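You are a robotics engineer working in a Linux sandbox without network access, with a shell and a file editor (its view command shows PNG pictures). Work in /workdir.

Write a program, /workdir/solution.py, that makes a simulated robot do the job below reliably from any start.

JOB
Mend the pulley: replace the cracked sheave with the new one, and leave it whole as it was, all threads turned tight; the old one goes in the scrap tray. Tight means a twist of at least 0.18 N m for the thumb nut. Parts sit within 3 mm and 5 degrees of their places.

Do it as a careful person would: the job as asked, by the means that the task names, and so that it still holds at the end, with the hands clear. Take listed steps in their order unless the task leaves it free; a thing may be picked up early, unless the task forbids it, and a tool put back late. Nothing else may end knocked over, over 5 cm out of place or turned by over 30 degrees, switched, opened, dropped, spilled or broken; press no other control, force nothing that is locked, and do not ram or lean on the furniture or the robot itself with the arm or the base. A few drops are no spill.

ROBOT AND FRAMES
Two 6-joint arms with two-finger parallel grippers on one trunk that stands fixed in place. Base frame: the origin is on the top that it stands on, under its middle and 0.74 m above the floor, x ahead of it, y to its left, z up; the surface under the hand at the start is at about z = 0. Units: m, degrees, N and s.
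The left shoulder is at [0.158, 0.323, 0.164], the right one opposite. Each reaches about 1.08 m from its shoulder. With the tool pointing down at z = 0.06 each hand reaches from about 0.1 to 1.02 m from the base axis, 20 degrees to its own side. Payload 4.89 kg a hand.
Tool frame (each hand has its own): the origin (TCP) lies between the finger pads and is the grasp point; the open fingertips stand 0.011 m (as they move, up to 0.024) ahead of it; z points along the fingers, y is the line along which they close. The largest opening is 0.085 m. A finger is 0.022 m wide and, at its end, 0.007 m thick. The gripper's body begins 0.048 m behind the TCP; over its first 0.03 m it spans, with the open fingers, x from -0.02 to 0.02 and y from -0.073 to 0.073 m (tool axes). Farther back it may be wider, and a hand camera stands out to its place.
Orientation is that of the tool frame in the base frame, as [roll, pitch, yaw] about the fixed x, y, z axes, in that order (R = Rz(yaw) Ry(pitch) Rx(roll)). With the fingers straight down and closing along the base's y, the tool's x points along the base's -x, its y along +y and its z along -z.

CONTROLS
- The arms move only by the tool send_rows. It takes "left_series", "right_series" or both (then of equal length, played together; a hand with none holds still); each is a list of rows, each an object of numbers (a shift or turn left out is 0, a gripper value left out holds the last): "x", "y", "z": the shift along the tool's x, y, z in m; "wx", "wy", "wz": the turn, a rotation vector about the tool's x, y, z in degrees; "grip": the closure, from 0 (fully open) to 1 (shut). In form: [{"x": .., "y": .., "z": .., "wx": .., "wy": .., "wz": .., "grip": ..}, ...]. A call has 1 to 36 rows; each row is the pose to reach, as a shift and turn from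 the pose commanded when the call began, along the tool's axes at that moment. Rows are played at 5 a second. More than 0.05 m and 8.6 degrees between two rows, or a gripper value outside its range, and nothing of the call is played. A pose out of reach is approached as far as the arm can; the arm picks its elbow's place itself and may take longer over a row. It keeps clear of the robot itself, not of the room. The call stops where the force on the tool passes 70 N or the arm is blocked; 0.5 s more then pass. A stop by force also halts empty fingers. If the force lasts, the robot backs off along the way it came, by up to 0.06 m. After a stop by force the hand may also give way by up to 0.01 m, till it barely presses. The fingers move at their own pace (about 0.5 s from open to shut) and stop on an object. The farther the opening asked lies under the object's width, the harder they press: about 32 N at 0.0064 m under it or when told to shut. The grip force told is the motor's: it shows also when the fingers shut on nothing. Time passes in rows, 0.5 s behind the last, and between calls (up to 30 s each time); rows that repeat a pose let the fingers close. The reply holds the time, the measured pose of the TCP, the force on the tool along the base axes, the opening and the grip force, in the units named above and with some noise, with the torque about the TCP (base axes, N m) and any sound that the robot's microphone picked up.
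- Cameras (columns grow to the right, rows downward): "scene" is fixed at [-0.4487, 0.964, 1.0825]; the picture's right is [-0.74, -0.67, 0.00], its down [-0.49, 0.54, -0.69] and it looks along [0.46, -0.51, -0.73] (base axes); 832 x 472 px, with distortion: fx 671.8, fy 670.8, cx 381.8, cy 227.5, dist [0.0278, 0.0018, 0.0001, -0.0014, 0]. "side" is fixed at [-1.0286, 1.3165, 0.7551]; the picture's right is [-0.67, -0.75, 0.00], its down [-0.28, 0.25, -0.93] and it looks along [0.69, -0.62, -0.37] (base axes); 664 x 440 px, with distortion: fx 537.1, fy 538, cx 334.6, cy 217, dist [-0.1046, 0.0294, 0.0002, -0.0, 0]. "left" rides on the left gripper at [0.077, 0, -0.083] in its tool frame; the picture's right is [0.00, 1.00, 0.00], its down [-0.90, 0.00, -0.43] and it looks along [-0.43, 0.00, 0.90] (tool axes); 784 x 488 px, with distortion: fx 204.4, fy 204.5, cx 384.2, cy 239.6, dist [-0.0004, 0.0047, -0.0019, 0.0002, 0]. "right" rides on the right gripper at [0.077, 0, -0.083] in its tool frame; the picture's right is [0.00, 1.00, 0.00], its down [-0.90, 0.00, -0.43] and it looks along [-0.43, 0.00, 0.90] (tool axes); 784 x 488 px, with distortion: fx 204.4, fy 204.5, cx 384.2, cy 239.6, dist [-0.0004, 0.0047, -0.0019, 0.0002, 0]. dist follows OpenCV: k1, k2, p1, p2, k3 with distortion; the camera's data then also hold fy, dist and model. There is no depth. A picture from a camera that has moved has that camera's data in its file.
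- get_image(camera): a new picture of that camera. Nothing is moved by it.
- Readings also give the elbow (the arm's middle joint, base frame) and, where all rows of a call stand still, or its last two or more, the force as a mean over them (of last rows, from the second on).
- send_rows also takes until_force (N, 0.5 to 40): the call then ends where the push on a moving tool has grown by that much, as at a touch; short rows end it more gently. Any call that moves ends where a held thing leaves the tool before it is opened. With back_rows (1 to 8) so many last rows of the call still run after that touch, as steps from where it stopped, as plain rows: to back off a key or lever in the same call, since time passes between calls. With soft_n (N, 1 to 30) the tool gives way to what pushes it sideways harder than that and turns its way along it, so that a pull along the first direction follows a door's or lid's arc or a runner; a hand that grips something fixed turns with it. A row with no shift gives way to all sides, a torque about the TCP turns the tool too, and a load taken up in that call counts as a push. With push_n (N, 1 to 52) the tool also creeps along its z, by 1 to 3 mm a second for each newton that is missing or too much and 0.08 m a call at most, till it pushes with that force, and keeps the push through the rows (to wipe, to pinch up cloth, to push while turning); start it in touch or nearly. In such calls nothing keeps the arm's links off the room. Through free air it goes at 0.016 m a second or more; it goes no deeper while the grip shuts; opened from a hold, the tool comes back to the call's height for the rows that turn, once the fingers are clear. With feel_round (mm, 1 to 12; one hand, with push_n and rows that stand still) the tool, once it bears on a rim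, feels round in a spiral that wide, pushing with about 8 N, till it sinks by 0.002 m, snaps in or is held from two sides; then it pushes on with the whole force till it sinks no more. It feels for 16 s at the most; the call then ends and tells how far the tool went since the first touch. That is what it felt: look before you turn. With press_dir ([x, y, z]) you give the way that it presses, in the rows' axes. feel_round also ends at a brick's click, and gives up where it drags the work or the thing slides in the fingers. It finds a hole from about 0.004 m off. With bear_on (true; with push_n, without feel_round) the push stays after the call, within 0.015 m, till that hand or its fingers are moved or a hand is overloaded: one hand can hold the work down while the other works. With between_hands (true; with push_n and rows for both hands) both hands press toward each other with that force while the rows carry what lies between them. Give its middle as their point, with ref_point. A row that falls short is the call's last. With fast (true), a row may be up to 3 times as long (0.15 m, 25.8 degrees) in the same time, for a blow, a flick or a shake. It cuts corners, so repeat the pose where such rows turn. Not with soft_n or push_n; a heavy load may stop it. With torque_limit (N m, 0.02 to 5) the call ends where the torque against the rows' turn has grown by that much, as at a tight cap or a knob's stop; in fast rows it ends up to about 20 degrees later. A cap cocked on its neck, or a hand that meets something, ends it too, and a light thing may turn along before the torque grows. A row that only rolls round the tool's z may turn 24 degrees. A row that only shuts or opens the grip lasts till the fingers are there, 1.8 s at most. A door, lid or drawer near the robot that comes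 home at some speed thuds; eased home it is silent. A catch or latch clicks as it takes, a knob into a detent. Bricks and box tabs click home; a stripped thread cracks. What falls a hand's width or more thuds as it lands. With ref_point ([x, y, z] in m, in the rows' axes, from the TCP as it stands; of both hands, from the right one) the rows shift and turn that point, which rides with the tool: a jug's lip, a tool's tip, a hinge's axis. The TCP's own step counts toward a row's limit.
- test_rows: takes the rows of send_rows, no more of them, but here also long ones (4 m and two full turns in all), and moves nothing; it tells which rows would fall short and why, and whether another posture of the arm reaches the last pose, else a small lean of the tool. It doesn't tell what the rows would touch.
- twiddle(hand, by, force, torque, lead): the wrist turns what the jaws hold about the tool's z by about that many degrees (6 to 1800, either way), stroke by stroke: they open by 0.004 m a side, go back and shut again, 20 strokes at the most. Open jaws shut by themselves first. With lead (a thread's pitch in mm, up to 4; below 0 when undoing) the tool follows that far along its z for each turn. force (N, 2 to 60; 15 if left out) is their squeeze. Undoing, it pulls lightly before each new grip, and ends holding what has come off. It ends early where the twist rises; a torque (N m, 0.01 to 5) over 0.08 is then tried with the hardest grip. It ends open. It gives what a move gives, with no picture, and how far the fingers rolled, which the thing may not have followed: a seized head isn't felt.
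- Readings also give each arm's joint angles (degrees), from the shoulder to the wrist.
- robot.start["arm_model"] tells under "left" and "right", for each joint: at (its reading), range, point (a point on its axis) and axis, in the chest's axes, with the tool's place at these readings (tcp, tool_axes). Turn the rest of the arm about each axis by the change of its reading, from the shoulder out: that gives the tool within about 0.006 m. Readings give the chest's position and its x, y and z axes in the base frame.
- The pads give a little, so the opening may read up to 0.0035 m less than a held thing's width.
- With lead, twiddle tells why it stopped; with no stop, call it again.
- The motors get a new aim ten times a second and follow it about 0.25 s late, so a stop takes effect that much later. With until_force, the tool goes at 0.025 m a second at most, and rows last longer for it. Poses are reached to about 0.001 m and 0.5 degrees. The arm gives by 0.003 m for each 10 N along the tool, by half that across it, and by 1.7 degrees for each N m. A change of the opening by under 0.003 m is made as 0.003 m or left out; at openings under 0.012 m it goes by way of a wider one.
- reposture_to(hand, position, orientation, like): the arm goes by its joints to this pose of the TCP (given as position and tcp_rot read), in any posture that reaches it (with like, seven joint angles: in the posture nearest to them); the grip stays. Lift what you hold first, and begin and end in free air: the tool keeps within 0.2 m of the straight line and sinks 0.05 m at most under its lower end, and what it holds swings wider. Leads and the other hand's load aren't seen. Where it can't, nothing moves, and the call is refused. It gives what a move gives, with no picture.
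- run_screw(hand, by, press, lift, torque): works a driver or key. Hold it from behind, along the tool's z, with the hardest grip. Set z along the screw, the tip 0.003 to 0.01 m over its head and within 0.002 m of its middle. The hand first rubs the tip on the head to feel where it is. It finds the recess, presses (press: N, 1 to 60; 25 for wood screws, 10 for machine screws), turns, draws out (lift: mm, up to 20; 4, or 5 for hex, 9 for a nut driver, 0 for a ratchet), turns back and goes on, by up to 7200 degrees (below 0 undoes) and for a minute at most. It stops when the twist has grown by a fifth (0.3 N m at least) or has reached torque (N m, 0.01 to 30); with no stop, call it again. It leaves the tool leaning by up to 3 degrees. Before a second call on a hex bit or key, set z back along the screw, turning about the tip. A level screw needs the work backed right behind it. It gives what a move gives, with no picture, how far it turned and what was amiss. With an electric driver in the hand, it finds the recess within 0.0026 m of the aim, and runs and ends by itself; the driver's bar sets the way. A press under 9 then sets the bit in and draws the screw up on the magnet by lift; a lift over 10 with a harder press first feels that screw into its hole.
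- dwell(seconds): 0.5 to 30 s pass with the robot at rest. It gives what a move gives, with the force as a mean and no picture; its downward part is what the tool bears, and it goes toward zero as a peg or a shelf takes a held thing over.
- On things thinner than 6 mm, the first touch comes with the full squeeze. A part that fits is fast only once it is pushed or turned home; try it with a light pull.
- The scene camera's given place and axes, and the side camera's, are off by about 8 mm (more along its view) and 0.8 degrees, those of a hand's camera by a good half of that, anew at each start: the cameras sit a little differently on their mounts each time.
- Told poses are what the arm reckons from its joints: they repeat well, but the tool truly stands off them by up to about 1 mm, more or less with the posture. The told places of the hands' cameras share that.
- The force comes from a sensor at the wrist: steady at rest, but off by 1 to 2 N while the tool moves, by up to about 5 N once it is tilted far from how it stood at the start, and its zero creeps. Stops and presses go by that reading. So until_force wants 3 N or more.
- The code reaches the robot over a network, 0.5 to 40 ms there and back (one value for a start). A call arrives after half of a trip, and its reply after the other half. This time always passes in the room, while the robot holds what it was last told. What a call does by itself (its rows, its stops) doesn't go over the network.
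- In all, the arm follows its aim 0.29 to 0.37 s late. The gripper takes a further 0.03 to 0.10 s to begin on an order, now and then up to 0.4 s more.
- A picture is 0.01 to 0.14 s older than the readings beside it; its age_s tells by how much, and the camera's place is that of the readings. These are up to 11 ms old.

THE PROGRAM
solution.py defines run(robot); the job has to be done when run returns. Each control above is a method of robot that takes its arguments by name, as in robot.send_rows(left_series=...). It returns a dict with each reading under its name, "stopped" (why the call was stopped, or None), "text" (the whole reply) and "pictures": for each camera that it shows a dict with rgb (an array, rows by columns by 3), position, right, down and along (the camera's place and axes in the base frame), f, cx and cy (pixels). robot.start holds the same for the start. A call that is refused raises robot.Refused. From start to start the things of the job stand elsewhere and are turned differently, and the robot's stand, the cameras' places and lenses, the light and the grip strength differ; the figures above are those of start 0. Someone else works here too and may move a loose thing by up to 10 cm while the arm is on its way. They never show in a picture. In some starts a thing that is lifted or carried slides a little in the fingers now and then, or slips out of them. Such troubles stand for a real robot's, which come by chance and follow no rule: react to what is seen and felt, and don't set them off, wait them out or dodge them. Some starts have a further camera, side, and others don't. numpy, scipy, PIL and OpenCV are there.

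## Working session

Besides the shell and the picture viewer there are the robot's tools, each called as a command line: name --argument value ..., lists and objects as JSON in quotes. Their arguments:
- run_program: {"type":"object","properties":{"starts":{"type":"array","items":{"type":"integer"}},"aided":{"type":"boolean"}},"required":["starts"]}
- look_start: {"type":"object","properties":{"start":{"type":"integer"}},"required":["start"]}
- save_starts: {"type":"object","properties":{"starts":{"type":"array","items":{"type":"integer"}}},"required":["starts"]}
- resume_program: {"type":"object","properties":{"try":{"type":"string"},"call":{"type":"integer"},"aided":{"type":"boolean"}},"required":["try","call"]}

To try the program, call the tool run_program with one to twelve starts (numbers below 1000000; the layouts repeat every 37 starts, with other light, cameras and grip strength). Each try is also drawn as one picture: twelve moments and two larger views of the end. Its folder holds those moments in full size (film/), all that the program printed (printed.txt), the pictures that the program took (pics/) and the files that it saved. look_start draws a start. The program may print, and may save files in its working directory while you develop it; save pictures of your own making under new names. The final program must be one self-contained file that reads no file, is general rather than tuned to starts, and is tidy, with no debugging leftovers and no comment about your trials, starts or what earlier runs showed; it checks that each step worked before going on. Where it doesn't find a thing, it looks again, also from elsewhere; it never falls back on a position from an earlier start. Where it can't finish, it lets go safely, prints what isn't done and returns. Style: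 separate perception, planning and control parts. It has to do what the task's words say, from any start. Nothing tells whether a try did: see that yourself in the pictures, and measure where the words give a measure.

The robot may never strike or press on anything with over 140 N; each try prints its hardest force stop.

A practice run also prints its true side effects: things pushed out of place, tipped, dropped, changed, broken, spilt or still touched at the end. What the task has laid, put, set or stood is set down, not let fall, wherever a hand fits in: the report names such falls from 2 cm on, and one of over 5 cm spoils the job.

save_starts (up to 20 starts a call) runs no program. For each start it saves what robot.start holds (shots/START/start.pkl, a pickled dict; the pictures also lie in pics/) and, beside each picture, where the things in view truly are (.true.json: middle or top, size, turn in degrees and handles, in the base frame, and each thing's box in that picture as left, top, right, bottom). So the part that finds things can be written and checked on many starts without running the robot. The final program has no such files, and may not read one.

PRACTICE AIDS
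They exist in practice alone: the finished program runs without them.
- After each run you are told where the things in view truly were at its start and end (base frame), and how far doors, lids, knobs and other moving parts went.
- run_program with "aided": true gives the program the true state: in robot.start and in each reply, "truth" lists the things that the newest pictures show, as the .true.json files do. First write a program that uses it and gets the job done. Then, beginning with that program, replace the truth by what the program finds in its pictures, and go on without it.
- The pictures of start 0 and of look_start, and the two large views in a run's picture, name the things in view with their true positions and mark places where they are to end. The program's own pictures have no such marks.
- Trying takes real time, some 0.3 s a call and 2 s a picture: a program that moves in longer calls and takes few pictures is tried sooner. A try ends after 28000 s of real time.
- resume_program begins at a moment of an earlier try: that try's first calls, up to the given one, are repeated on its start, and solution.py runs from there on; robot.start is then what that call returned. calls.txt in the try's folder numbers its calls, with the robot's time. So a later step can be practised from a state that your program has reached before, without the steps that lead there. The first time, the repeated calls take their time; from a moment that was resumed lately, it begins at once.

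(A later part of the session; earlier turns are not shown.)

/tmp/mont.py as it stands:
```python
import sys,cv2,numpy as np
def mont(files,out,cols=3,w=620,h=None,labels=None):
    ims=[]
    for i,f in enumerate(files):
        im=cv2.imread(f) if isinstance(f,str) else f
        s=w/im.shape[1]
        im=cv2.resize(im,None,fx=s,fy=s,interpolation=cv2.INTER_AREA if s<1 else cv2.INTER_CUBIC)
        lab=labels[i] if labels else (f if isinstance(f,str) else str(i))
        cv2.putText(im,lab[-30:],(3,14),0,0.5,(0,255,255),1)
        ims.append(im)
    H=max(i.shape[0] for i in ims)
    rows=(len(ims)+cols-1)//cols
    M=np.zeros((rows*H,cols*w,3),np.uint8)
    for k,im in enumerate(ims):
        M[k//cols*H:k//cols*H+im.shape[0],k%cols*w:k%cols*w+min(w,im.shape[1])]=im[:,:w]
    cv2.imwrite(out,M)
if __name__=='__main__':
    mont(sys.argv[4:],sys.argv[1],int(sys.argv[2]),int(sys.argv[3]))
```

```bash
cd /workdir; cat src/b_vision.py
```

```text
# ======================================================================================
# Perception
# ======================================================================================

CAMERA_MOUNT = frame((0.077, 0.0, -0.0824),
                     np.array([[0.0, -0.9026, -0.4305], [1.0, 0.0, 0.0], [0.0, -0.4305, 0.9026]]))

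# The mix of red, green and blue that is greater in the first stuff than in the second.
WARM, BRIGHT, YELLOW = (1.0, 0.0, -1.0), (0.4, 0.4, 0.4), (-1.3, 1.9, -0.6)
CONTRAST = {
    ("wood", "ground"): WARM, ("wood", "steel"): WARM, ("wood", "hole"): (1.0, 0.3, -0.3),
    ("wood", "olive"): (1.0, 0.0, 0.0),
    ("brass", "ground"): WARM, ("brass", "steel"): WARM, ("brass", "white"): WARM,
    ("brass", "hole"): (0.7, 0.6, -0.3), ("brass", "olive"): (0.6, 0.6, 0.0),
    ("brass", "wood"): YELLOW,
    ("white", "ground"): BRIGHT, ("white", "wood"): (0.0, 0.2, 1.0), ("white", "olive"): BRIGHT,
    ("olive", "ground"): (1.0, 0.5, -1.5),
    ("brass", "knurl"): (0.0, 1.0, -0.3), ("white", "groove"): BRIGHT,
}
STUFFS = ["ground", "hole", "wood", "brass", "steel", "white", "olive", "knurl", "groove", "mirror"]
FLANKS = {"brass": "knurl", "white": "groove", "olive": "groove"}
MIXES = np.zeros((len(STUFFS), len(STUFFS), 3))
for (_more, _less), _mix in CONTRAST.items():
    MIXES[STUFFS.index(_more), STUFFS.index(_less)] = _mix
    MIXES[STUFFS.index(_less), STUFFS.index(_more)] = np.negative(_mix)


def finger_tip(opening):
    """How far the fingertips stand ahead of the TCP at this opening."""
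    swing = 0.0375 - (0.085 - opening) / 2
    return 0.0105 + np.sqrt(0.0571 ** 2 - swing ** 2) - 0.043


def box_corners(*spans):
    return np.array(list(itertools.product(*spans)))


def balance_white(rgb):
    """The picture with its colour cast taken out, judged by its greyest parts."""
    image = np.asarray(rgb, np.float32)
    pixels = cv2.resize(image, None, fx=0.125, fy=0.125, interpolation=cv2.INTER_AREA).reshape(-1, 3)
    pixels = pixels[(pixels.min(1) > 35) & (pixels.max(1) < 245)]
    if len(pixels) < 50:
        return image
    hue = np.log(pixels / pixels[:, 1:2])
    cast = np.array([0.06, 0.0, -0.1])
    for width in (0.15, 0.08, 0.05, 0.04):
        weight = np.exp(-0.5 * ((hue - cast) ** 2).sum(1) / width ** 2) + 1e-9
        cast = weight @ hue / weight.sum()
    return image * np.exp(-cast).astype(np.float32)


class View:
    """A picture and where it was taken from. For a hand's camera that is tool and mount."""

    def __init__(self, picture, tool=None, mount=None, opening=None):
        self.image = balance_white(picture["rgb"])
        self.focal = np.array([picture["f"], picture.get("fy", picture["f"])])
        self.centre = np.array([picture["cx"], picture["cy"]])
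        self.dist = list(picture.get("dist", [0.0] * 5))
        axes = np.array([picture[name] for name in ("right", "down", "along")]).T
        self.told = frame(picture["position"], axes)
        self.tool, self.mount = tool, mount
        self.clear = np.ones(self.image.shape[:2], np.uint8)
        if tool is not None:
            self.mask_gripper(opening)

    @property
    def pose(self):
        return self.told if self.tool is None else self.tool @ self.mount.pose

    def project(self, points):
        """Pixels of base-frame points; those outside the lens's field land far off."""
        local = carry(inverse(self.pose), points)
        x, y = np.moveaxis(local[..., :2] / np.maximum(local[..., 2:], 1e-3), -1, 0)
        r2 = x * x + y * y
        k1, k2, p1, p2, k3 = self.dist
        gain = 1 + r2 * (k1 + r2 * (k2 + r2 * k3))
        bent = np.stack([x * gain + 2 * p1 * x * y + p2 * (r2 + 2 * x * x),
                         y * gain + 2 * p2 * x * y + p1 * (r2 + 2 * y * y)], -1)
        field = 1.3 * ((self.centre / self.focal) ** 2).sum()
        return np.where((r2 < field)[..., None], bent * self.focal + self.centre, -1e4)

    def mask_gripper(self, opening):
        tip, inner = finger_tip(opening), opening / 2
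        blocks = [box_corners((-0.022, 0.022), (-0.04, 0.04), (-0.066, -0.054))]
        for side in (-1, 1):
            pad = box_corners((-0.0125, 0.0125), (side * (inner - 0.0005), side * (inner + 0.009)),
                              (tip - 0.04, tip + 0.001))
            knuckle = box_corners((-0.016, 0.016), (side * inner, side * (inner + 0.024)),
                                  (tip - 0.05, tip - 0.03))
            root = box_corners((-0.021, 0.021), (side * 0.005, side * 0.075), (-0.066, -0.056))
            blocks += [np.vstack([pad, knuckle]), np.vstack([knuckle, root])]
        for block in blocks:
            local = carry(inverse(self.mount.pose), block)
            pixels = local[:, :2] / np.maximum(local[:, 2:], 0.005) * self.focal + self.centre
            cv2.fillConvexPoly(self.clear, cv2.convexHull(np.int32(np.round(pixels))), 0)
        self.clear = cv2.erode(self.clear, np.ones((5, 5), np.uint8))

    def sample(self, pixels, image=None):
        return cv2.remap(self.image if image is None else image, np.float32(pixels), None,
                         cv2.INTER_LINEAR, borderMode=cv2.BORDER_CONSTANT)

    def shows(self, pixels):
        return self.sample(pixels, self.clear * np.uint8(255)) == 255


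# ---- Fitting bodies to the edges in pictures -----------------------------------------

def outline(x, half, radius, step):
    """Points round a stadium in its plane, and the outward normals there."""
    angles = (np.arange(n := max(16, 2 * int(np.pi * radius / step))) + 0.5) * 2 * np.pi / n + np.pi / 2
    normals = np.stack([np.cos(angles), np.sin(angles), 0 * angles], 1)
    points = radius * normals + np.outer(x + half * np.sign(normals[:, 0]), (1, 0, 0))
    if half:
        along = np.linspace(x - half, x + half, int(2 * half / step))
        for side in (-1, 1):
            points = np.vstack([points, np.outer(along, (1, 0, 0)) + (0, side * radius, 0)])
            normals = np.vstack([normals, np.tile((0, side, 0), (len(along), 1))])
    return points, normals


def entry_depth(solid, eye, rays):
    """How far along each ray the solid begins, in its own frame; inf where it is missed."""
    rays = np.where(np.abs(rays) < 1e-9, 1e-9, rays)

    def slab(axis, low, high):
        a, b = (low - eye[axis]) / rays[:, axis], (high - eye[axis]) / rays[:, axis]
        return np.minimum(a, b), np.maximum(a, b)

    spans = []
    for x in {solid.x - solid.half, solid.x + solid.half}:
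        start = eye[:2] - (x, 0)
        a, b = (rays[:, :2] ** 2).sum(1), rays[:, :2] @ start
        square = b * b - a * (start @ start - solid.radius ** 2)
        root = np.sqrt(np.maximum(square, 0))
        spans.append((np.where(square > 0, (-b - root) / a, np.inf), (-b + root) / a))
    if solid.half:
        (x0, x1), (y0, y1) = slab(0, solid.x - solid.half, solid.x + solid.half), slab(1, -solid.radius, solid.radius)
        spans.append((np.maximum(x0, y0), np.minimum(x1, y1)))
    z0, z1 = slab(2, solid.bottom, solid.top)
    depths = [np.where(np.maximum(a, z0) < np.minimum(b, z1), np.maximum(a, z0), np.inf) for a, b in spans]
    return np.min(depths, 0)


def first_hit(bodies, eye, targets):
    """The stuff that is seen toward each target, and its depth (1 is at the target)."""
    depth, stuff = np.full(len(targets), np.inf), np.zeros(len(targets), int)
    for body in bodies:
        back = inverse(body.pose)
        own_eye = carry(back, eye)
        rays = carry(back, targets) - own_eye
        for solid in body.solids:
            entry = entry_depth(solid, own_eye, rays)
            hit = (entry < depth) & (entry > 0)
            depth[hit], stuff[hit] = entry[hit], STUFFS.index(solid.stuff)
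            spot = own_eye + rays * np.where(hit, entry, 0)[:, None]
            on_top = hit & (spot[:, 2] > solid.top - 1e-5)
            if solid.stuff in FLANKS:
                stuff[hit & ~on_top] = STUFFS.index(FLANKS[solid.stuff])
            for x, radius, inside in solid.marks:
                stuff[on_top & (np.hypot(spot[:, 0] - x, spot[:, 1]) < radius)] = STUFFS.index(inside)
    return stuff, depth


def contour(body, eye, step):
    """Points of a body's silhouettes and marks in its frame, with tangents and normals."""
    eye = carry(inverse(body.pose), eye)
    pieces = []
    for solid in body.solids:
        points, normals = outline(solid.x, solid.half, solid.radius, step)
        facing = ((eye - points) * normals).sum(1) > 0
        pieces.append((points + solid.top * UP, np.cross(UP, normals), normals))
        pieces.append((points[facing] + solid.bottom * UP, np.cross(UP, normals[facing]), normals[facing]))
        for x, radius, _ in solid.marks:
            points, normals = outline(x, 0, radius, step)
            pieces.append((points + solid.top * UP, np.cross(UP, normals), normals))
        toward = eye[:2] - (solid.x, 0)
        if not solid.half and np.hypot(*toward) > 3 * solid.radius:
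            heights = np.arange(solid.bottom + step, solid.top - step / 2, step)
            for side in (-1, 1):
                angle = np.arctan2(*toward[::-1]) + side * np.arccos(solid.radius / np.hypot(*toward))
                normal = np.array([np.cos(angle), np.sin(angle), 0])
                points = (solid.x, 0, 0) + solid.radius * normal + np.outer(heights, UP)
                pieces.append((points, np.tile(UP, (len(points), 1)), np.tile(normal, (len(points), 1))))
    return [np.vstack(column) for column in zip(*pieces)]


Edges = namedtuple("Edges", "view body points normals pixels weights")


def match_edges(view, body, scene, reach):
    """Find the body's visible edges in the picture, up to `reach` pixels from where they are due."""
    eye, pose = view.pose[:3, 3], body.pose
    pixel_size = np.linalg.norm(eye - pose[:3, 3]) / view.focal[0]
    own, tangents, outward = contour(body, eye, 2.0 * pixel_size)
    points, tangents, outward = carry(pose, own), tangents @ pose[:3, :3].T, outward @ pose[:3, :3].T
    sight = points - eye
    across = np.cross(sight, tangents)
    across *= (np.sign((across * outward).sum(1)) / (np.linalg.norm(across, axis=1) + 1e-12))[:, None]
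    across *= np.linalg.norm(sight, axis=1)[:, None] / view.focal[0]
    probes = np.vstack([points + k * across for k in (-1.2, -0.2, 0.2, 1.2)])
    stuff, depth = (a.reshape(4, -1) for a in first_hit(scene, eye, probes))
    mixes = MIXES[stuff[1], stuff[2]]
    due = view.project(points)
    along = view.project(points + 1e-4 * tangents) - due
    along /= np.linalg.norm(along, axis=1)[:, None] + 1e-12
    normals = along[:, ::-1] * (1, -1)
    normals *= np.sign((normals * (view.project(points + across) - due)).sum(1))[:, None]
    keep = ((stuff[0] == stuff[1]) & (stuff[2] == stuff[3]) & mixes.any(1)
            & (depth[1:3].min(0) > 0.985) & (depth[1] < 1.05))
    keep &= view.shows(due[:, None] + normals[:, None] * np.array([[-2.0], [2.0]])).all(1)
    own, due, along, normals, mixes = (a[keep] for a in (own, due, along, normals, mixes))
    if not len(own):
        return Edges(view, body, own, normals, due, np.zeros(0))

    steps = np.arange(-reach - 1.5, reach + 1.6, 0.5)
    line = due[:, None] + normals[:, None] * steps[:, None]
    colours = sum(view.sample(line + k * along[:, None]) for k in (-0.8, 0, 0.8)) / 3
    profile = cv2.GaussianBlur(np.einsum("nkc,nc->nk", colours, mixes), (5, 1), 1.0, sigmaY=0.01)
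    fall = (profile[:, :-4] - profile[:, 4:]) / 2
    steps = steps[2:-2]
    peak = (fall[:, 1:-1] >= fall[:, :-2]) & (fall[:, 1:-1] > fall[:, 2:])
    best = np.argmax(peak * fall[:, 1:-1] * np.exp(-0.5 * (steps[1:-1] / reach) ** 2), 1) + 1
    rows = np.arange(len(own))
    before, here, after = (fall[rows, best + k] for k in (-1, 0, 1))
    found = steps[best] + np.clip(0.25 * (before - after) / np.minimum(before - 2 * here + after, -1e-6), -0.5, 0.5)
    weights = peak[rows, best - 1] * np.clip((here - 2.5) / 8, 0, 1)
    return Edges(view, body, own, normals, due + normals * found[:, None], weights)


def misfit(edges):
    """How far each edge lies outside its model, in pixels."""
    due = edges.view.project(carry(edges.body.pose, edges.points))
    return ((edges.pixels - due) * edges.normals).sum(1)


def refine(matches, free, spread):
    """One robust Gauss-Newton step on the offsets of the free bodies."""
    column = {body: slice(6 * i, 6 * i + 6) for i, body in enumerate(free)}
    prior = np.concatenate([body.play for body in free]) ** -2
    hessian, gradient = np.diag(prior), -prior * np.concatenate([body.offset for body in free])
    for edges in matches:
        view, points = edges.view, carry(edges.body.pose, edges.points)
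        due, errors = view.project(points), misfit(edges)
        slope = np.stack([((view.project(points + 1e-5 * axis) - due) * edges.normals).sum(1) / 1e-5
                          for axis in np.eye(3)], 1)
        jacobian = np.zeros((len(points), len(prior)))
        for body, sign in [(b, 1) for b in edges.body.chain()] + [(view.mount, -1)]:
            if body in column:
                pose = view.pose if body is view.mount else body.pose
                moment = np.cross(points - pose[:3, 3], slope)
                jacobian[:, column[body]] = sign * np.hstack([slope @ pose[:3, :3], moment @ pose[:3, :3]])
        weights = edges.weights / (1 + (errors / spread) ** 2) ** 2
        hessian += jacobian.T @ (jacobian * weights[:, None])
        gradient += jacobian.T @ (weights * errors)
    step = np.linalg.solve(hessian, gradient)
    for body, where in column.items():
        body.offset = body.offset + step[where]


def fit(views, scene, free, reaches=(5, 3, 2, 1.5)):
    """Move the free bodies till the scene's edges lie on those of the pictures.

    Leaves in each body how many edge points were in sight and the share of them found.
    """
    moving = [body for body in scene if any(link in free for link in body.chain())]
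    for reach in reaches:
        matches = [match_edges(view, body, scene, reach) for view in views for body in moving]
        for spread in (reach, reach / 2, reach / 2):
            refine(matches, free, spread)
    for body in moving:
        found = np.concatenate([(np.abs(misfit(e)) < 0.9) & (e.weights > 0.1) for e in matches if e.body is body])
        body.seen, body.support = len(found), found.sum() / max(len(found), 1)
    return matches


# ---- Seeking things anywhere in a picture --------------------------------------------

# A shade of the picture is greater at the inner points than at the outer ones.
Probe = namedtuple("Probe", "shade inner outer")
Sighting = namedtuple("Sighting", "score x y yaw")


def shades(view):
    """Four measures of each pixel, scaled so that a clear edge is a step of one or more."""
    red, green, blue = np.moveaxis(cv2.GaussianBlur(view.image, (0, 0), 0.7), 2, 0)
    total, light = red + green + blue + 40, np.log(green + blue + 20) / 0.22
    return {"warm": np.clip(np.minimum(red - blue, 3.5 * (green - blue)) / total, 0, 0.3) / 0.13,
            "red": np.clip((red + blue - 2 * green) / total, 0, 0.4) / 0.2,
            "light": light, "dark": -light}


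def rings(shade, inner, outer, z, half=0.0):
    """A probe between two stadium outlines (circles, if half is 0) at a height."""
    points, normals = outline(0, half, 0.02, 0.009)
    core = points - 0.02 * normals + z * UP
    return Probe(shade, core + inner * normals, core + outer * normals)


def border(shade, corners, gap, sides=range(4)):
    """A probe across the sides of a flat four-sided figure."""
    corners = np.array(corners, float)
    inner, outer = [], []
    for i in sides:
        a, b, c = (corners[(i + k) % 4] for k in range(3))
        inward = gap * (c - b) / np.linalg.norm(c - b)
        points = np.linspace(a, b, 14)[1:-1]
        inner.append(points + inward)
        outer.append(points - inward)
    return Probe(shade, np.vstack(inner), np.vstack(outer))


def oblong(half, z):
    return [(sx * half[0], sy * half[1], z) for sx, sy in ((-1, -1), (-1, 1), (1, 1), (1, -1))]


def probes_for(shape, z):
    """The probes for a part whose underside is at height z."""
    top = z + SHAPES[shape][0].top
    if shape in PLATES:
        probe = rings("warm", PLATE_RADIUS - 0.004, PLATE_RADIUS + 0.004, top, PLATE_HALF)
        off_sheave = np.abs(probe.inner[:, 0]) > 0.015
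        return [Probe("warm", probe.inner[off_sheave], probe.outer[off_sheave])]
    if shape == "nut":
        return [rings("warm", 0.009, 0.018, top), rings("warm", 0.009, 0.022, top), rings("light", 0.008, 0, top)]
    if shape == "sheave":
        return [rings("warm", 0.008, 0.015, top), rings("warm", 0.008, 0.021, top),
                rings("light", 0.021, 0.031, top), rings("light", 0.016, 0.002, top)]
    return [rings("light", 0.008, 0.015, top), rings("warm", 0.008, 0.02, top), rings("warm", 0.021, 0.032, top)]


MAT_PROBES = [border("dark", oblong(MAT_HALF, MAT_TOP), 0.006)]
TRAY_PROBES = [border("red", oblong(TRAY_HALF, TRAY_TOP), 0.005)]
LEAFLET_FACE = [(LEAFLET_LEAN, -LEAFLET_HALF, LEAFLET_TOP), (0, -LEAFLET_HALF, 0),
                (0, LEAFLET_HALF, 0), (LEAFLET_LEAN, LEAFLET_HALF, LEAFLET_TOP)]
LEAFLET_PROBES = [border("light", LEAFLET_FACE, 0.006, [1]), border("light", LEAFLET_FACE, 0.006, [0, 2])]


def seek(views, probes, centre, span, yaws=(0,), cell=0.002, count=4):
    """The places within `span` of `centre` where the probes answer best, best first."""
    reach = int(max(np.hypot(*p.outer[:, :2].T).max() for p in probes) / cell) + 8
    size = 2 * int(span / cell) + 1
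    line = (np.arange(size + 2 * reach) - reach - size // 2) * cell
    plane = np.stack(np.meshgrid(centre[0] + line, centre[1] + line, [0.0], indexing="ij"), -1)[:, :, 0]
    scores = np.zeros((len(yaws), size, size), np.float32)
    for view in views:
        images, levels = shades(view), {}

        def window(shade, point):
            key = (shade, round(point[2], 3))
            if key not in levels:
                pixels = view.project(plane + key[1] * UP)
                levels[key] = np.where(view.shows(pixels), view.sample(pixels, images[shade]), np.nan)
            i, j = np.round(point[:2] / cell).astype(int) + reach
            return levels[key][i:i + size, j:j + size]

        for k, yaw in enumerate(yaws):
            spin = turn("z", yaw).T
            for probe in probes:
                for inner, outer in zip(probe.inner @ spin, probe.outer @ spin):
                    step = window(probe.shade, inner) - window(probe.shade, outer)
                    step = np.where(step == step, np.clip(step, -1, 1), 0)
                    scores[k] += step / (len(views) * len(probes) * len(probe.inner))
    # A saturated answer is a plateau; smoothing puts the peak in its middle.
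    scores = np.array([cv2.GaussianBlur(score, (0, 0), 0.8) for score in scores])
    best, which, found = scores.max(0), scores.argmax(0), []
    for _ in range(count):
        i, j = np.unravel_index(best.argmax(), best.shape)
        found.append(Sighting(float(best[i, j]), *plane[i + reach, j + reach, :2], yaws[which[i, j]]))
        cv2.circle(best, (int(j), int(i)), int(0.02 / cell), -1, -1)
    return found


# ---- Reading the things' poses from pictures -----------------------------------------

FIXED = (1e-6,) * 6
ON_PINS = (0.0006, 0.0006, 0.0002, 0.05, 0.05, 0.6)
ON_THREAD = (0.0002, 0.0002, 0.0005, 0.05, 0.05, 0.05)
ON_TABLE = (0.02, 0.02, 0.001, 0.2, 0.2, 10)
ANY_HEIGHT = (0.02, 0.02, 0.006, 0.5, 0.5, 10)


class Perception:
    """Finds the things in views, and notes on the bench where they are."""

    def __init__(self, bench):
        self.bench = bench

    def stack(self, pose, play=ON_TABLE):
        """The pulley as it now is: its shell, and a body for each part in it."""
        shell = Body("shell", pose, play)
        bodies = {"shell": shell}
        for part in self.bench.at("pulley"):
            seat = shifted(part.seat, part.raised * UP)
            bodies[part] = Body(part.shape, seat, ON_THREAD if part.shape == "nut" else ON_PINS, shell)
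        return bodies

    def backdrop(self, without=None):
        """Bodies for what may hide a thing or lie behind it."""
        bodies = [Body(part.shape, part.pose, FIXED) for part in self.bench.at("loose") if part is not without]
        if self.bench.pulley is not None and without != "pulley":
            bodies += self.stack(self.bench.pulley).values()
        return bodies

    def taken(self, sighting, without):
        """Whether something else is known to lie at that place."""
        others = [part.pose for part in self.bench.at("loose", "tray") if part is not without]
        if without != "pulley" and self.bench.pulley is not None:
            others += [self.bench.pulley @ part.seat for part in self.bench.at("pulley")] + [self.bench.pulley]
        return any(apart(pose, flat(sighting.x, sighting.y, 0)) < 0.015 for pose in others)

    def room(self, views):
        """Find the mat and the leaflet."""
        mat = seek(views, MAT_PROBES, (0.25, 0.1), 0.24, np.arange(-12, 13, 2), 0.004, 1)[0]
        if mat.score < 0.3:
            return False
        leaflet = seek(views, LEAFLET_PROBES, (mat.x + 0.3, mat.y), 0.25, np.arange(-20, 21, 2), 0.005, 1)[0]
        if leaflet.score < 0.2:
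            return False
        self.bench.mat = flat(mat.x, mat.y, 0, mat.yaw)
        self.bench.leaflet = flat(leaflet.x, leaflet.y, 0, leaflet.yaw)
        return True

    def tray(self, view, centre, span):
        tray = seek([view], TRAY_PROBES, centre, span, np.arange(0, 180, 5), 0.003, 1)[0]
        if tray.score > 0.45:
            self.bench.tray = flat(tray.x, tray.y, 0, tray.yaw)
        return tray.score > 0.45

    def pulley(self, view, centre, span, play=ON_TABLE, also=()):
        """Find the pulley; gives its bodies and their edges, or None. `also` is fitted with it."""
        bench = self.bench
        level = bench.plate_levels()[-1]
        known = 90.0 if bench.pulley is None else yaw_of(bench.pulley)
        guesses = [] if bench.pulley is None else [Sighting(1.0, *bench.pulley[:2, 3], known)]
        sightings = seek([view], probes_for("shell", MAT_TOP + level), centre, span, known + np.arange(-90, 90, 5))
        for sighting in [s for s in sightings if s.score > 0.3 and not self.taken(s, "pulley")] + guesses:
            foot = bench.ground((sighting.x, sighting.y))
            bodies = self.stack(flat(sighting.x, sighting.y, foot, sighting.yaw), play)
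            free = [*bodies.values(), *also]
            edges = fit([view], free + self.backdrop("pulley"), free, (7, 4, 2.5, 1.5))
            top = max((b for b in bodies.values() if b.shape in PLATES), key=lambda b: b.pose[2, 3])
            if top.support > 0.6 and top.seen > 25 and abs(bodies["shell"].offset[2]) < 0.003 + play[2]:
                self.note_pulley(bodies)
                return bodies, edges
        return None

    def note_pulley(self, bodies):
        pose = bodies["shell"].pose
        self.bench.pulley = flat(*pose[:3, 3], yaw_of(pose))
        for part in self.bench.at("pulley"):
            part.pose = flat(*bodies[part].pose[:3, 3], yaw_of(bodies[part].pose))

    def sightings(self, view, part, centre, span):
        """Likely places of a part that lies on the table."""
        known = 90.0 if part.pose is None else yaw_of(part.pose)
        yaws = known + np.arange(-90, 90, 5) if part.is_plate else (known,)
        found = seek([view], probes_for(part.shape, MAT_TOP), centre, span, yaws, count=6)
        return [s for s in found if s.score > 0.35 and not self.taken(s, part)]

    def part(self, view, part, centre, span, play=ON_TABLE):
        """Find a part on the table or in the tray; gives its body and edges, or None."""
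        for sighting in self.sightings(view, part, centre, span):
            foot = TRAY_FLOOR if part.place == "tray" else self.bench.ground((sighting.x, sighting.y))
            body = Body(part.shape, flat(sighting.x, sighting.y, foot, sighting.yaw), play)
            edges = fit([view], [body] + self.backdrop(part), [body], (6, 4, 2.5, 1.5))
            if body.support > 0.55 and body.seen > 15 and abs(body.offset[2]) < 0.004 + play[2]:
                part.pose = flat(*body.pose[:3, 3], yaw_of(body.pose))
                return {part: body}, edges
        return None

    def in_hand(self, view, part, grip):
        """A body for the held part, which may have slid or swung between the pads."""
        slide = 0.001 if part.shape == "nut" else 0.003
        body = Body(part.shape, grip, (0.003, 0.0004, slide, 0.3, 4, 0.5), Body("tool", view.tool, FIXED))
        fit([view], [body] + self.backdrop(), [body], (6, 4, 2.5, 1.5))
        return body

    def calibrate(self, views, bodies, edges):
        """Fit a hand camera's mount to several views of one thing; False if they disagree."""
        mount = views[0].mount
        before, free = mount.offset, [*bodies, mount]
        for spread in (50, 50, 10, 4, 2):
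            refine(edges, free, spread)
        edges = fit(views, list(bodies), free, (2.5, 1.5))
        shares = [np.mean(np.concatenate([np.abs(misfit(e)) < 0.9 for e in edges if e.view is view])) for view in views]
        agreed = min(shares) > 0.6 and np.all(np.abs(mount.offset) < 3.5 * mount.play)
        if not agreed:
            mount.offset = before
        return agreed
```

```bash
cat /tmp/ds.py; cd /workdir; cat dev/xlib.py
```

```text
import pickle,cv2,numpy as np,sys
sys.path.insert(0,'/tmp')
from mont import mont
def load(run):
    return pickle.load(open(f'/workdir/runs/{run}/log.pkl','rb'))
def P(L,i): return list(L[i][1]['pictures'].values())[0]
def bgr(p): return np.ascontiguousarray(np.asarray(p['rgb'])[:,:,::-1])
import importlib.util
sys.path.insert(0,'/tmp')
import sol
from sol import *
np.set_printoptions(precision=3,suppress=True,linewidth=200)
def things(rep):
    t=rep.get('truth',[])
    return t['things'] if isinstance(t,dict) else t
def reading(L,i):
    while 'right_position' not in L[i][1]: i-=1
    return L[i][1]
def toolpose(r,h='right'): return frame(r[h+'_position'],Rotation.from_euler('xyz',r[h+'_tcp_rot'],degrees=True).as_matrix())
def mkview(L,i,mount,src='tcp'):
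    p=P(L,i); h=list(L[i][1]['pictures'])[0]; r=reading(L,i)
    v=View(p,toolpose(r,h),mount,r[h+'_opening'])
    if src=='cam': v.tool=v.told@inverse(CAMERA_MOUNT)
    return v
def draw(view,matches,S=4,box=None,mask=True):
    im=np.clip(view.image[:,:,::-1],0,255).astype(np.uint8).copy()
    if mask:
        e=cv2.morphologyEx(view.clear,cv2.MORPH_GRADIENT,np.ones((2,2),np.uint8))>0; im[e]=(255,128,0)
    ms=[m for m in matches if m.view is view and len(m.points)]
    if box is None:
        a=np.vstack([m.pixels for m in ms]); c=(a.min(0)+a.max(0))/2; h=max((a.max(0)-a.min(0)).max()/2+8,30)
        box=(int(c[0]-h),int(c[1]-h),int(2*h))
    x0,y0,w=box; S=480/w
    M=np.float32([[S,0,(-x0+.5)*S-.5],[0,S,(-y0+.5)*S-.5]])
    im=cv2.warpAffine(im,M,(480,480),flags=cv2.INTER_CUBIC)
    for m in ms:
        due=view.project(carry(m.body.pose,m.points)); e=misfit(m)
        for d,ee,w in zip(due,e,m.weights):
            q=M@np.array([*d,1]); cv2.circle(im,(int(q[0]*16),int(q[1]*16)),20,(0,255,0) if abs(ee)<0.9 and w>0.1 else (255,0,255),-1,cv2.LINE_AA,4)
    return im
def tpose(t,z=None):
    return flat(t['centre'][0],t['centre'][1],t['centre'][2]-t['size'][2]/2 if z is None else z,t['yaw']+180)
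NAMES={'outer cheek':'cheek','thumb nut':'nut'}
def truth_scene(rep,stack,c=None):
    th=things(rep)
    sh=[t for t in th if t['name']=='pulley shell'][0]
    p=tpose(sh,MAT_TOP)@frame((-0.0205,0,0))
    shell=Body('shell',p,[.02,.02,.0007,.1,.1,10])
    pl=[.0007,.0007,.0001,.05,.05,.7]
    al=[('cracked sheave',0,.009),('middle plate',0,.024),('sheave',0,.033),('cheek',0,.048),('nut',STUD_X,.057),('nut',-STUD_X,.057)]
    return [shell]+[Body(n,flat(x,0,z),pl if n!='nut' else [.0002,.0002,.0001,.05,.05,.1],shell) for n,x,z in al[:stack]]
def groups(ms,G):
    for m in ms:
        if not len(m.points): continue
        e=misfit(m); pw=carry(m.body.pose,m.points)
        sc=np.linalg.norm(pw-m.view.pose[:3,3],axis=1)/204.4*1000
        for p,ee,w,s in zip(m.points,e,m.weights,sc):
            r=min([np.hypot(p[0]-x,p[1]) for x in((0,) if 'sheave' in m.body.shape or m.body.shape=='nut' else(0,STUD_X,-STUD_X))])
            r=round(r*1000,1) if r<0.0135 or 'sheave' in m.body.shape else 28
            z=round(p[2]*1000) if not(m.body.shape=='shell' and r<5) else -1
            if not any(abs(p[2]-zz)<1e-5 for so in m.body.solids for zz in(so.top,so.bottom)): z=-2
            G.setdefault((m.body.shape,r,z),[]).append((ee,w,s))
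def report(G):
    for k in sorted(G):
        a=np.array(G[k]); ok=a[:,1]>0.3
        if ok.sum()>15: print(k,len(a),'found %.2f'%ok.mean(),'med px %.2f'%np.median(a[ok,0]),'mm %.2f'%np.median(a[ok,0]*a[ok,2]),'mad %.2f'%(1.48*np.median(abs(a[ok,0]-np.median(a[ok,0])))))
import json,glob
def shot(i):
    s=pickle.load(open(f'/workdir/shots/{i}/start.pkl','rb')); th={}
    for f in glob.glob(f'/workdir/shots/{i}/pics/*.true.json'):
        for t in json.load(open(f))['things']: th[(t['name'],tuple(t.get('centre',t.get('top'))))]=t
    return s,list(th.values())
def named(th,n): return [t for t in th if t['name']==n]
def u8(v): return np.clip(v.image[:,:,::-1],0,255).astype(np.uint8).copy()
def poly(im,v,pts,col=(0,255,0)):
    pts=np.array(pts,float); pts=np.vstack([np.linspace(a,b,20) for a,b in zip(pts,np.roll(pts,-1,0))])
    for q in v.project(pts):
        if q[0]>-1e3: cv2.circle(im,(int(q[0]),int(q[1])),1,col,-1)
import numpy as np, pickle, json, time, os
import cv2
from scipy.spatial.transform import Rotation as Ro
np.set_printoptions(precision=4,suppress=True,linewidth=200)
def rz(d): return Ro.from_euler('z',d,degrees=True).as_matrix()
def ry(d): return Ro.from_euler('y',d,degrees=True).as_matrix()
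def rx(d): return Ro.from_euler('x',d,degrees=True).as_matrix()
DOWN=np.diag([-1.,1,-1])
def down(yaw,tilt=0): return rz(yaw)@DOWN@ry(tilt)
class X:
    def __init__(s,robot):
        s.r=robot; s.last=robot.start; s.log=[]; s.n=0
        s.cmd={h:s.pose(h) for h in('left','right')}
    def pose(s,h):
        return np.array(s.last[h+'_position']),Ro.from_euler('xyz',s.last[h+'_tcp_rot'],degrees=True).as_matrix()
    def take(s,rep,tag=''):
        if 'right_position' in rep: s.last=rep
        s.log.append((tag,rep)); return rep
    def err(s,h):
        p,R=s.pose(h);pc,Rc=s.cmd[h]
        return np.round((p-pc)*1000,1),np.round(Ro.from_matrix(R@Rc.T).as_rotvec(degrees=True),1)
    def show(s,h='right',tag=''):
        l=s.last
        print(tag,l['time_s'],l[h+'_position'],'e',*s.err(h),'F',l.get(h+'_mean force',l[h+'_contact_force']),'T',l[h+'_ft_torque'],'op',l[h+'_opening'],'q7',l[h+'_joint angles'][6],l['stopped'] or '',[ (k,v) for k,v in l.items() if k not in s.r.start and 'mean' not in k and 'allow' not in k and 'stopped' not in k] or '')
    def send(s,h,rows,**k):
        rows=[{a:float(b) for a,b in r.items()} for r in rows]
        rep=s.take(s.r.send_rows(**{h+'_series':rows},**k),'move')
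        p,R=s.cmd[h]; r=rows[-1]
        s.cmd[h]=(p+R@np.array([r.get(a,0) for a in 'xyz']),R@Ro.from_rotvec([r.get('w'+a,0) for a in 'xyz'],degrees=True).as_matrix())
        if rep['stopped']: s.cmd[h]=s.pose(h)
        return rep
    def rows(s,h,p,R,step=0.03,ang=8,grip=None,n=None):
        p0,R0=s.cmd[h]
        if p is None:p=p0
        if R is None:R=R0
        d=R0.T@(np.array(p)-p0); w=Ro.from_matrix(R0.T@R).as_rotvec(degrees=True)
        n=n or int(max(1,np.ceil(np.linalg.norm(d)/step),np.ceil(np.linalg.norm(w)/ang)))
        out=[]
        for i in range(1,n+1):
            a=d*i/n;b=w*i/n
            r=dict(x=a[0],y=a[1],z=a[2],wx=b[0],wy=b[1],wz=b[2])
            if grip is not None:r['grip']=float(grip)
            out.append(r)
        return out
    def move(s,h,p=None,R=None,step=0.04,ang=8,grip=None,hold=0,**k):
        while True:
            rows=s.rows(h,p,R,step,ang,grip)
            part=rows[:32]
            if len(rows)<=32: part=part+[part[-1]]*hold
            rep=s.send(h,part,**k)
            if rep['stopped']: print('STOP',rep['stopped'])
            if len(rows)<=32 or rep['stopped']: return rep
    def roll(s,h,deg,z=0,**k):
        n=int(np.ceil(abs(deg)/23.5))
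        return s.send(h,[{'wz':deg*(i+1)/n,'z':z*(i+1)/n} for i in range(n)],**k)
    def grip(s,h,g):
        return s.send(h,[{'grip':float(g)}])
    def pic(s,c,tag=''):
        return s.take(s.r.get_image(camera=c),'pic '+tag)
    def save(s,name='log.pkl'):
        pickle.dump(s.log,open(name,'wb'))
def truth(rep,name):
    return [t for t in things(rep) if t['name']==name]
def things(rep):
    t=rep.get('truth',[])
    return t['things'] if isinstance(t,dict) else t
def tr(x,cam='right',names=('pulley shell','thumb nut')):
    rep=x.pic(cam)
    print('    ',[(t['name'][:5],t['centre'],t['yaw'],t['tilt']) for t in things(rep) if t['name'] in names])
    return rep
```

```bash
cd /workdir; cat dev/e7.py; ls runs; cat runs/007_start10/detail.txt | head -60
```

```text
import sys,io,contextlib
def V(*a): return np.array(a,float)
def run(robot):
    with open('detail.txt','w') as f, contextlib.redirect_stdout(f):
        x=X(robot)
        try: body(robot,x)
        finally: x.save()
def body(robot,x):
    yaw=truth(robot.start,'outer cheek')[0]['yaw']
    n=sorted([np.array(t['centre'][:2]) for t in truth(robot.start,'thumb nut')],key=lambda v:v[1])
    c=(n[0]+n[1])/2
    tl,trr={98:(12,12),74:(20,20)}.get(int(round(-yaw)),(3,27))
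    Y=yaw+180
    P={}
    for h,p,yw,t in (('left',n[1],Y-180,tl),('right',n[0],Y,trr)):
        R=down(yw,-t)
        low=0.0615+0.011*np.sin(np.radians(t))
        tcp=V(*p,0.069)-R[:,2]*(0.024-(0.069-low)/np.cos(np.radians(t)))
        P[h]=(tcp,R,V(*p,0.069))
    for h in P: x.move(h,[*x.cmd[h][0][:2],0.36])
    x.move('left',[0.3,0.5,0.36]); x.move('right',[0.3,-0.1,0.36])
    for h in ('left','right'):
        tcp,R,_=P[h]
        x.move(h,None,R,grip=0.5)
        x.move(h,tcp-R[:,2]*0.15)
        r=x.move(h,tcp-R[:,2]*0.03,step=0.02); print(h,r['text'][:0],r['stopped'],x.err(h))
        r=x.move(h,tcp,step=0.008); print(h,r['stopped'],x.err(h),[l for l in r['text'].split('\n') if ':' not in l])
    x.pic('scene'); x.pic('left'); tr(x)
    for h in P: x.grip(h,1)
    def T():
        r=x.last; return r['right_ft_torque'],r['left_ft_torque'],r.get('right_contact_force'),r['right_opening'],r['left_opening']
    x.take(robot.dwell(seconds=0.6)); print([k for k in x.last if 'mean' in k or 'torque' in k]); print('base',T())
    for h,lim in (('right',0.9),('left',0.33)):
        for k in range(22):
            p,R=x.cmd[h]; piv=P[h][2]; Q=rz(-3)
            r=x.move(h,piv+Q@(p-piv),Q@R,hold=1)
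            print(h,3*(k+1),r[h+'_ft_torque'],r[h+'_contact_force'],'other',r[('left' if h=='right' else 'right')+'_ft_torque'][2],x.err(h)[1][2],r['stopped'] or '',[l for l in r['text'].split('\n') if 'sound' in l or 'hear' in l])
            if k%4==3: tr(x)
            if r[h+'_ft_torque'][2]>lim or r['stopped']: break
        tr(x)
        x.grip(h,0.55); x.move(h,P[h][0],P[h][1]); x.grip(h,1); print('regrip',T())
    for h in P: x.grip(h,0.5)
    for h in P: x.move(h,P[h][0]-P[h][1][:,2]*0.1)
    tr(x)
003_start4
004_start4
005_start4
006_start10
006_start11
006_start4
007_start10
007_start11
007_start4
008_start10
008_start11
008_start4
009_start10
009_start11
009_start4
look top 3
     [('pulle', [0.293, 0.138, 0.037], -74.0, 0), ('sheav', [0.337, 0.423, 0.007], 122.0, 0), ('middl', [0.299, 0.118, 0.039], -74.0, 0), ('sheav', [0.299, 0.118, 0.043], -74.0, 0), ('outer', [0.299, 0.118, 0.055], -74.0, 0), ('thumb', [0.286, 0.162, 0.066], -74.0, 0), ('thumb', [0.312, 0.074, 0.066], -74.0, 0), ('crack', [0.299, 0.118, 0.019], -74.0, 0)]
look whole along 6
     [('pulle', [0.293, 0.138, 0.037], -74.0, 0), ('sheav', [0.337, 0.423, 0.007], 122.0, 0), ('middl', [0.299, 0.118, 0.039], -74.0, 0), ('sheav', [0.299, 0.118, 0.043], -74.0, 0), ('outer', [0.299, 0.118, 0.055], -74.0, 0), ('thumb', [0.286, 0.162, 0.066], -74.0, 0), ('thumb', [0.312, 0.074, 0.066], -74.0, 0), ('crack', [0.299, 0.118, 0.019], -74.0, 0)]
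look whole across 9
     [('pulle', [0.293, 0.138, 0.037], -74.0, 0), ('sheav', [0.337, 0.423, 0.007], 122.0, 0), ('middl', [0.299, 0.118, 0.039], -74.0, 0), ('sheav', [0.299, 0.118, 0.043], -74.0, 0), ('outer', [0.299, 0.118, 0.055], -74.0, 0), ('thumb', [0.286, 0.162, 0.066], -74.0, 0), ('thumb', [0.312, 0.074, 0.066], -74.0, 0), ('crack', [0.299, 0.118, 0.019], -74.0, 0)]
pull 85.0 [0.3123, 0.0743, 0.0943] e [ 0.3  0.3 -0.4] [ 0.1  0.2 -0. ] F [1.05, -0.06, 0.43] T [-0.06, 0.06, 0.01] op 0.0255 q7 -160.2  
look nut held 44
     [('pulle', [0.291, 0.136, 0.037], -71.0, 0), ('sheav', [0.337, 0.423, 0.007], 122.0, 0), ('middl', [0.298, 0.117, 0.039], -71.0, 0), ('sheav', [0.298, 0.117, 0.043], -71.0, 0), ('outer', [0.298, 0.117, 0.056], -71.0, 0), ('thumb', [0.283, 0.16, 0.066], -71.0, 0), ('thumb', [0.312, 0.073, 0.095], -153.0, 0), ('crack', [0.298, 0.117, 0.019], -71.0, 0)]
nut down 94.3 [0.2, -0.0202, 0.0286] e [ 0.  -0.2  0.1] [ 0.  -0.1  0.1] F [0.4, 0.1, 0.7] T [-0.03, 0.05, 0.02] op 0.0255 q7 52.2  
look nut parked 51
     [('pulle', [0.291, 0.136, 0.037], -71.0, 0), ('sheav', [0.337, 0.423, 0.007], 122.0, 0), ('middl', [0.298, 0.117, 0.039], -71.0, 0), ('sheav', [0.298, 0.117, 0.043], -71.0, 0), ('outer', [0.298, 0.117, 0.056], -71.0, 0), ('thumb', [0.283, 0.16, 0.066], -71.0, 0), ('thumb', [0.2, -0.021, 0.007], 160.0, 0), ('crack', [0.298, 0.117, 0.019], -71.0, 0)]
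pull 165.5 [0.2858, 0.1619, 0.0947] e [-0.2 -0.1 -0. ] [-0.2 -0.1  0.1] F [0.24, -0.16, -0.28] T [0.09, 0.01, 0.01] op 0.0259 q7 -160.0  
look nut held 86
     [('pulle', [0.295, 0.138, 0.037], -68.0, 0), ('sheav', [0.337, 0.423, 0.007], 122.0, 0), ('middl', [0.303, 0.119, 0.039], -69.0, 0), ('sheav', [0.302, 0.119, 0.043], -68.0, 0), ('outer', [0.302, 0.119, 0.056], -69.0, 0), ('thumb', [0.286, 0.161, 0.095], -151.0, 0), ('thumb', [0.2, -0.021, 0.007], 160.0, 0), ('crack', [0.302, 0.119, 0.019], -68.0, 0)]
STOP stopped in row 4 (right hand): the force on the tool changed by as much as was asked; the commanded pose now lies on the row's line, as far along as the tool got
nut down 174.9 [0.2402, -0.02, 0.0297] e [0. 0. 0.] [0. 0. 0.] F [-0.1, -0.4, 0.6] T [0.06, -0.03, 0.04] op 0.0259 q7 47.7 stopped in row 4 (right hand): the force on the tool changed by as much as was asked; the commanded pose now lies on the row's line, as far along as the tool got 
look nut parked 93
     [('pulle', [0.295, 0.138, 0.037], -68.0, 0), ('sheav', [0.337, 0.423, 0.007], 122.0, 0), ('middl', [0.303, 0.119, 0.039], -69.0, 0), ('sheav', [0.302, 0.119, 0.043], -68.0, 0), ('outer', [0.302, 0.119, 0.056], -69.0, 0), ('thumb', [0.241, -0.02, 0.01], 153.0, 0), ('thumb', [0.2, -0.021, 0.007], 160.0, 0), ('crack', [0.302, 0.119, 0.019], -68.0, 0)]
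look no nuts along 97
     [('pulle', [0.295, 0.138, 0.037], -68.0, 0), ('sheav', [0.337, 0.423, 0.007], 122.0, 0), ('middl', [0.303, 0.119, 0.039], -69.0, 0), ('sheav', [0.302, 0.119, 0.043], -68.0, 0), ('outer', [0.302, 0.119, 0.056], -69.0, 0), ('thumb', [0.241, -0.02, 0.01], 153.0, 0), ('thumb', [0.2, -0.021, 0.007], 160.0, 0), ('crack', [0.302, 0.119, 0.019], -68.0, 0)]
look no nuts across 100
     [('pulle', [0.295, 0.138, 0.037], -68.0, 0), ('sheav', [0.337, 0.423, 0.007], 122.0, 0), ('middl', [0.303, 0.119, 0.039], -69.0, 0), ('sheav', [0.302, 0.119, 0.043], -68.0, 0), ('outer', [0.302, 0.119, 0.056], -69.0, 0), ('thumb', [0.241, -0.02, 0.01], 153.0, 0), ('thumb', [0.2, -0.021, 0.007], 160.0, 0), ('crack', [0.302, 0.119, 0.019], -68.0, 0)]
look cheek before 105
     [('pulle', [0.295, 0.138, 0.037], -68.0, 0), ('sheav', [0.337, 0.423, 0.007], 122.0, 0), ('middl', [0.303, 0.119, 0.039], -69.0, 0), ('sheav', [0.302, 0.119, 0.043], -68.0, 0), ('outer', [0.302, 0.119, 0.056], -69.0, 0), ('thumb', [0.241, -0.02, 0.01], 153.0, 0), ('thumb', [0.2, -0.021, 0.007], 160.0, 0), ('crack', [0.302, 0.119, 0.019], -68.0, 0)]
cheek 195.6 [0.299, 0.1179, 0.0727] e [ 0.  -0.1  0.4] [ 0.1 -0.2 -0.2] F [0.16, 0.54, 1.06] T [-0.11, 0.0, 0.02] op 0.0563 q7 -52.8  
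cheek lifted 197.5 [0.299, 0.118, 0.1] e [ 0.   0.  -0.8] [ 0.1 -0.2 -0.2] F [0.14, -0.49, 0.56] T [0.05, -0.03, 0.01] op 0.0563 q7 -52.8  
look cheek held 109
     [('pulle', [0.293, 0.136, 0.037], -73.0, 0), ('sheav', [0.337, 0.423, 0.007], 122.0, 0), ('middl', [0.299, 0.117, 0.039], -73.0, 0), ('sheav', [0.299, 0.117, 0.043], -73.0, 0), ('outer', [0.299, 0.117, 0.083], -73.0, 0), ('thumb', [0.241, -0.02, 0.01], 153.0, 0), ('thumb', [0.2, -0.021, 0.007], 160.0, 0), ('crack', [0.299, 0.117, 0.019], -73.0, 0)]
STOP stopped in row 7 (right hand): the force on the tool changed by as much as was asked; the commanded pose now lies on the row's line, as far along as the tool got
cheek down 202.7 [0.19, 0.1003, 0.0245] e [0. 0. 0.] [0. 0. 0.] F [0.3, -0.1, 1.6] T [0.04, -0.01, 0.02] op 0.0563 q7 -28.3 stopped in row 7 (right hand): the force on the tool changed by as much as was asked; the commanded pose now lies on the row's line, as far along as the tool got 
look cheek parked 116
     [('pulle', [0.293, 0.136, 0.037], -73.0, 0), ('sheav', [0.337, 0.423, 0.007], 122.0, 0), ('middl', [0.299, 0.117, 0.039], -73.0, 0), ('sheav', [0.299, 0.117, 0.043], -73.0, 0), ('outer', [0.19, 0.1, 0.006], -90.0, 3), ('thumb', [0.241, -0.02, 0.01], 153.0, 0), ('thumb', [0.2, -0.021, 0.007], 160.0, 0), ('crack', [0.299, 0.117, 0.019], -73.0, 0)]
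look no cheek along 120
     [('pulle', [0.293, 0.136, 0.037], -73.0, 0), ('sheav', [0.337, 0.423, 0.007], 122.0, 0), ('middl', [0.299, 0.117, 0.039], -73.0, 0), ('sheav', [0.299, 0.117, 0.043], -73.0, 0), ('outer', [0.19, 0.1, 0.006], -90.0, 3), ('thumb', [0.241, -0.02, 0.01], 153.0, 0), ('thumb', [0.2, -0.021, 0.007], 160.0, 0), ('crack', [0.299, 0.117, 0.019], -73.0, 0)]
look no cheek across 123
     [('pulle', [0.293, 0.136, 0.037], -73.0, 0), ('sheav', [0.337, 0.423, 0.007], 122.0, 0), ('middl', [0.299, 0.117, 0.039], -73.0, 0), ('sheav', [0.299, 0.117, 0.043], -73.0, 0), ('outer', [0.19, 0.1, 0.006], -90.0, 3), ('thumb', [0.241, -0.02, 0.01], 153.0, 0), ('thumb', [0.2, -0.021, 0.007], 160.0, 0), ('crack', [0.299, 0.117, 0.019], -73.0, 0)]
look upper before 128
     [('pulle', [0.293, 0.136, 0.037], -73.0, 0), ('sheav', [0.337, 0.423, 0.007], 122.0, 0), ('middl', [0.299, 0.117, 0.039], -73.0, 0), ('sheav', [0.299, 0.117, 0.043], -73.0, 0), ('outer', [0.19, 0.1, 0.006], -90.0, 3), ('thumb', [0.241, -0.02, 0.01], 153.0, 0), ('thumb', [0.2, -0.021, 0.007], 160.0, 0), ('crack', [0.299, 0.117, 0.019], -73.0, 0)]
upper 222.1 [0.2994, 0.1177, 0.0577] e [ 0.4 -0.3 -0.4] [-0.   0.4 -0.2] F [0.25, 0.2, 0.52] T [-0.04, 0.05, 0.02] op 0.0522 q7 -53.1  
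upper lifted 224.4 [0.2994, 0.1176, 0.1005] e [ 0.4 -0.4 -1.1] [-0.   0.4 -0.2] F [0.07, 0.04, -0.58] T [-0.01, 0.04, -0.01] op 0.0522 q7 -53.1  
look upper held 132
     [('pulle', [0.293, 0.136, 0.037], -73.0, 0), ('sheav', [0.337, 0.423, 0.007], 122.0, 0), ('middl', [0.299, 0.117, 0.039], -73.0, 0), ('sheav', [0.299, 0.117, 0.086], -72.0, 0), ('outer', [0.19, 0.1, 0.006], -90.0, 3), ('thumb', [0.241, -0.02, 0.01], 153.0, 0), ('thumb', [0.2, -0.021, 0.007], 160.0, 0), ('crack', [0.299, 0.117, 0.019], -73.0, 0)]
STOP stopped in row 6 (right hand): the force on the tool changed by as much as was asked; the commanded pose now lies on the row's line, as far along as the tool got
upper down 229.6 [0.37, -0.0006, 0.0248] e [0. 0. 0.] [0. 0. 0.] F [0.1, -0.2, 0.7] T [0.02, 0.03, 0.02] op 0.0522 q7 -51.4 stopped in row 6 (right hand): the force on the tool changed by as much as was asked; the commanded pose now lies on the row's line, as far along as the tool got 
look upper parked 139
     [('pulle', [0.293, 0.136, 0.037], -73.0, 0), ('sheav', [0.337, 0.423, 0.007], 122.0, 0), ('middl', [0.299, 0.117, 0.039], -73.0, 0), ('sheav', [0.37, -0.001, 0.01], -88.0, 0), ('outer', [0.19, 0.1, 0.006], -90.0, 3), ('thumb', [0.241, -0.02, 0.01], 153.0, 0), ('thumb', [0.2, -0.021, 0.007], 160.0, 0), ('crack', [0.299, 0.117, 0.019], -73.0, 0)]
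look no upper along 143
     [('pulle', [0.293, 0.136, 0.037], -73.0, 0), ('sheav', [0.337, 0.423, 0.007], 122.0, 0), ('middl', [0.299, 0.117, 0.039], -73.0, 0), ('sheav', [0.37, -0.001, 0.01], -88.0, 0), ('outer', [0.19, 0.1, 0.006], -90.0, 3), ('thumb', [0.241, -0.02, 0.01], 153.0, 0), ('thumb', [0.2, -0.021, 0.007], 160.0, 0), ('crack', [0.299, 0.117, 0.019], -73.0, 0)]
look no upper across 146
     [('pulle', [0.293, 0.136, 0.037], -73.0, 0), ('sheav', [0.337, 0.423, 0.007], 122.0, 0), ('middl', [0.299, 0.117, 0.039], -73.0, 0), ('sheav', [0.37, -0.001, 0.01], -88.0, 0), ('outer', [0.19, 0.1, 0.006], -90.0, 3), ('thumb', [0.241, -0.02, 0.01], 153.0, 0), ('thumb', [0.2, -0.021, 0.007], 160.0, 0), ('crack', [0.299, 0.117, 0.019], -73.0, 0)]
look middle before 151
     [('pulle', [0.293, 0.136, 0.037], -73.0, 0), ('sheav', [0.337, 0.423, 0.007], 122.0, 0), ('middl', [0.299, 0.117, 0.039], -73.0, 0), ('sheav', [0.37, -0.001, 0.01], -88.0, 0), ('outer', [0.19, 0.1, 0.006], -90.0, 3), ('thumb', [0.241, -0.02, 0.01], 153.0, 0), ('thumb', [0.2, -0.021, 0.007], 160.0, 0), ('crack', [0.299, 0.117, 0.019], -73.0, 0)]
middle 249.5 [0.2995, 0.1178, 0.0489] e [ 0.5 -0.2  0.6] [-0.   0.1  0. ] F [-0.45, 0.04, 0.53] T [-0.05, -0.07, 0.03] op 0.0563 q7 -53.2  
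middle lifted 252.0 [0.2995, 0.1179, 0.101] e [ 0.5 -0.1  0.2] [-0.   0.1  0. ] F [0.0, 0.13, -0.27] T [-0.03, -0.02, 0.01] op 0.0563 q7 -53.1  
look middle held 155
     [('pulle', [0.293, 0.137, 0.037], -73.0, 0), ('sheav', [0.337, 0.423, 0.007], 122.0, 0), ('middl', [0.3, 0.117, 0.091], -73.0, 0), ('sheav', [0.37, -0.001, 0.01], -88.0, 0), ('outer', [0.19, 0.1, 0.006], -90.0, 3), ('thumb', [0.241, -0.02, 0.01], 153.0, 0), ('thumb', [0.2, -0.021, 0.007], 160.0, 0), ('crack', [0.299, 0.117, 0.019], -73.0, 0)]
STOP stopped in row 8 (right hand): the force on the tool changed by as much as was asked; the commanded pose now lies on the row's line, as far along as the tool got
middle down 258.4 [0.4499, -0.1497, 0.0221] e [0. 0. 0.] [0. 0. 0.] F [0.1, -0.3, 1.0] T [-0.03, -0.01, 0.04] op 0.0563 q7 -71.8 stopped in row 8 (right hand): the force on the tool changed by as much as was asked; the commanded pose now lies on the row's line, as far along as the tool got 
look middle parked 162
```

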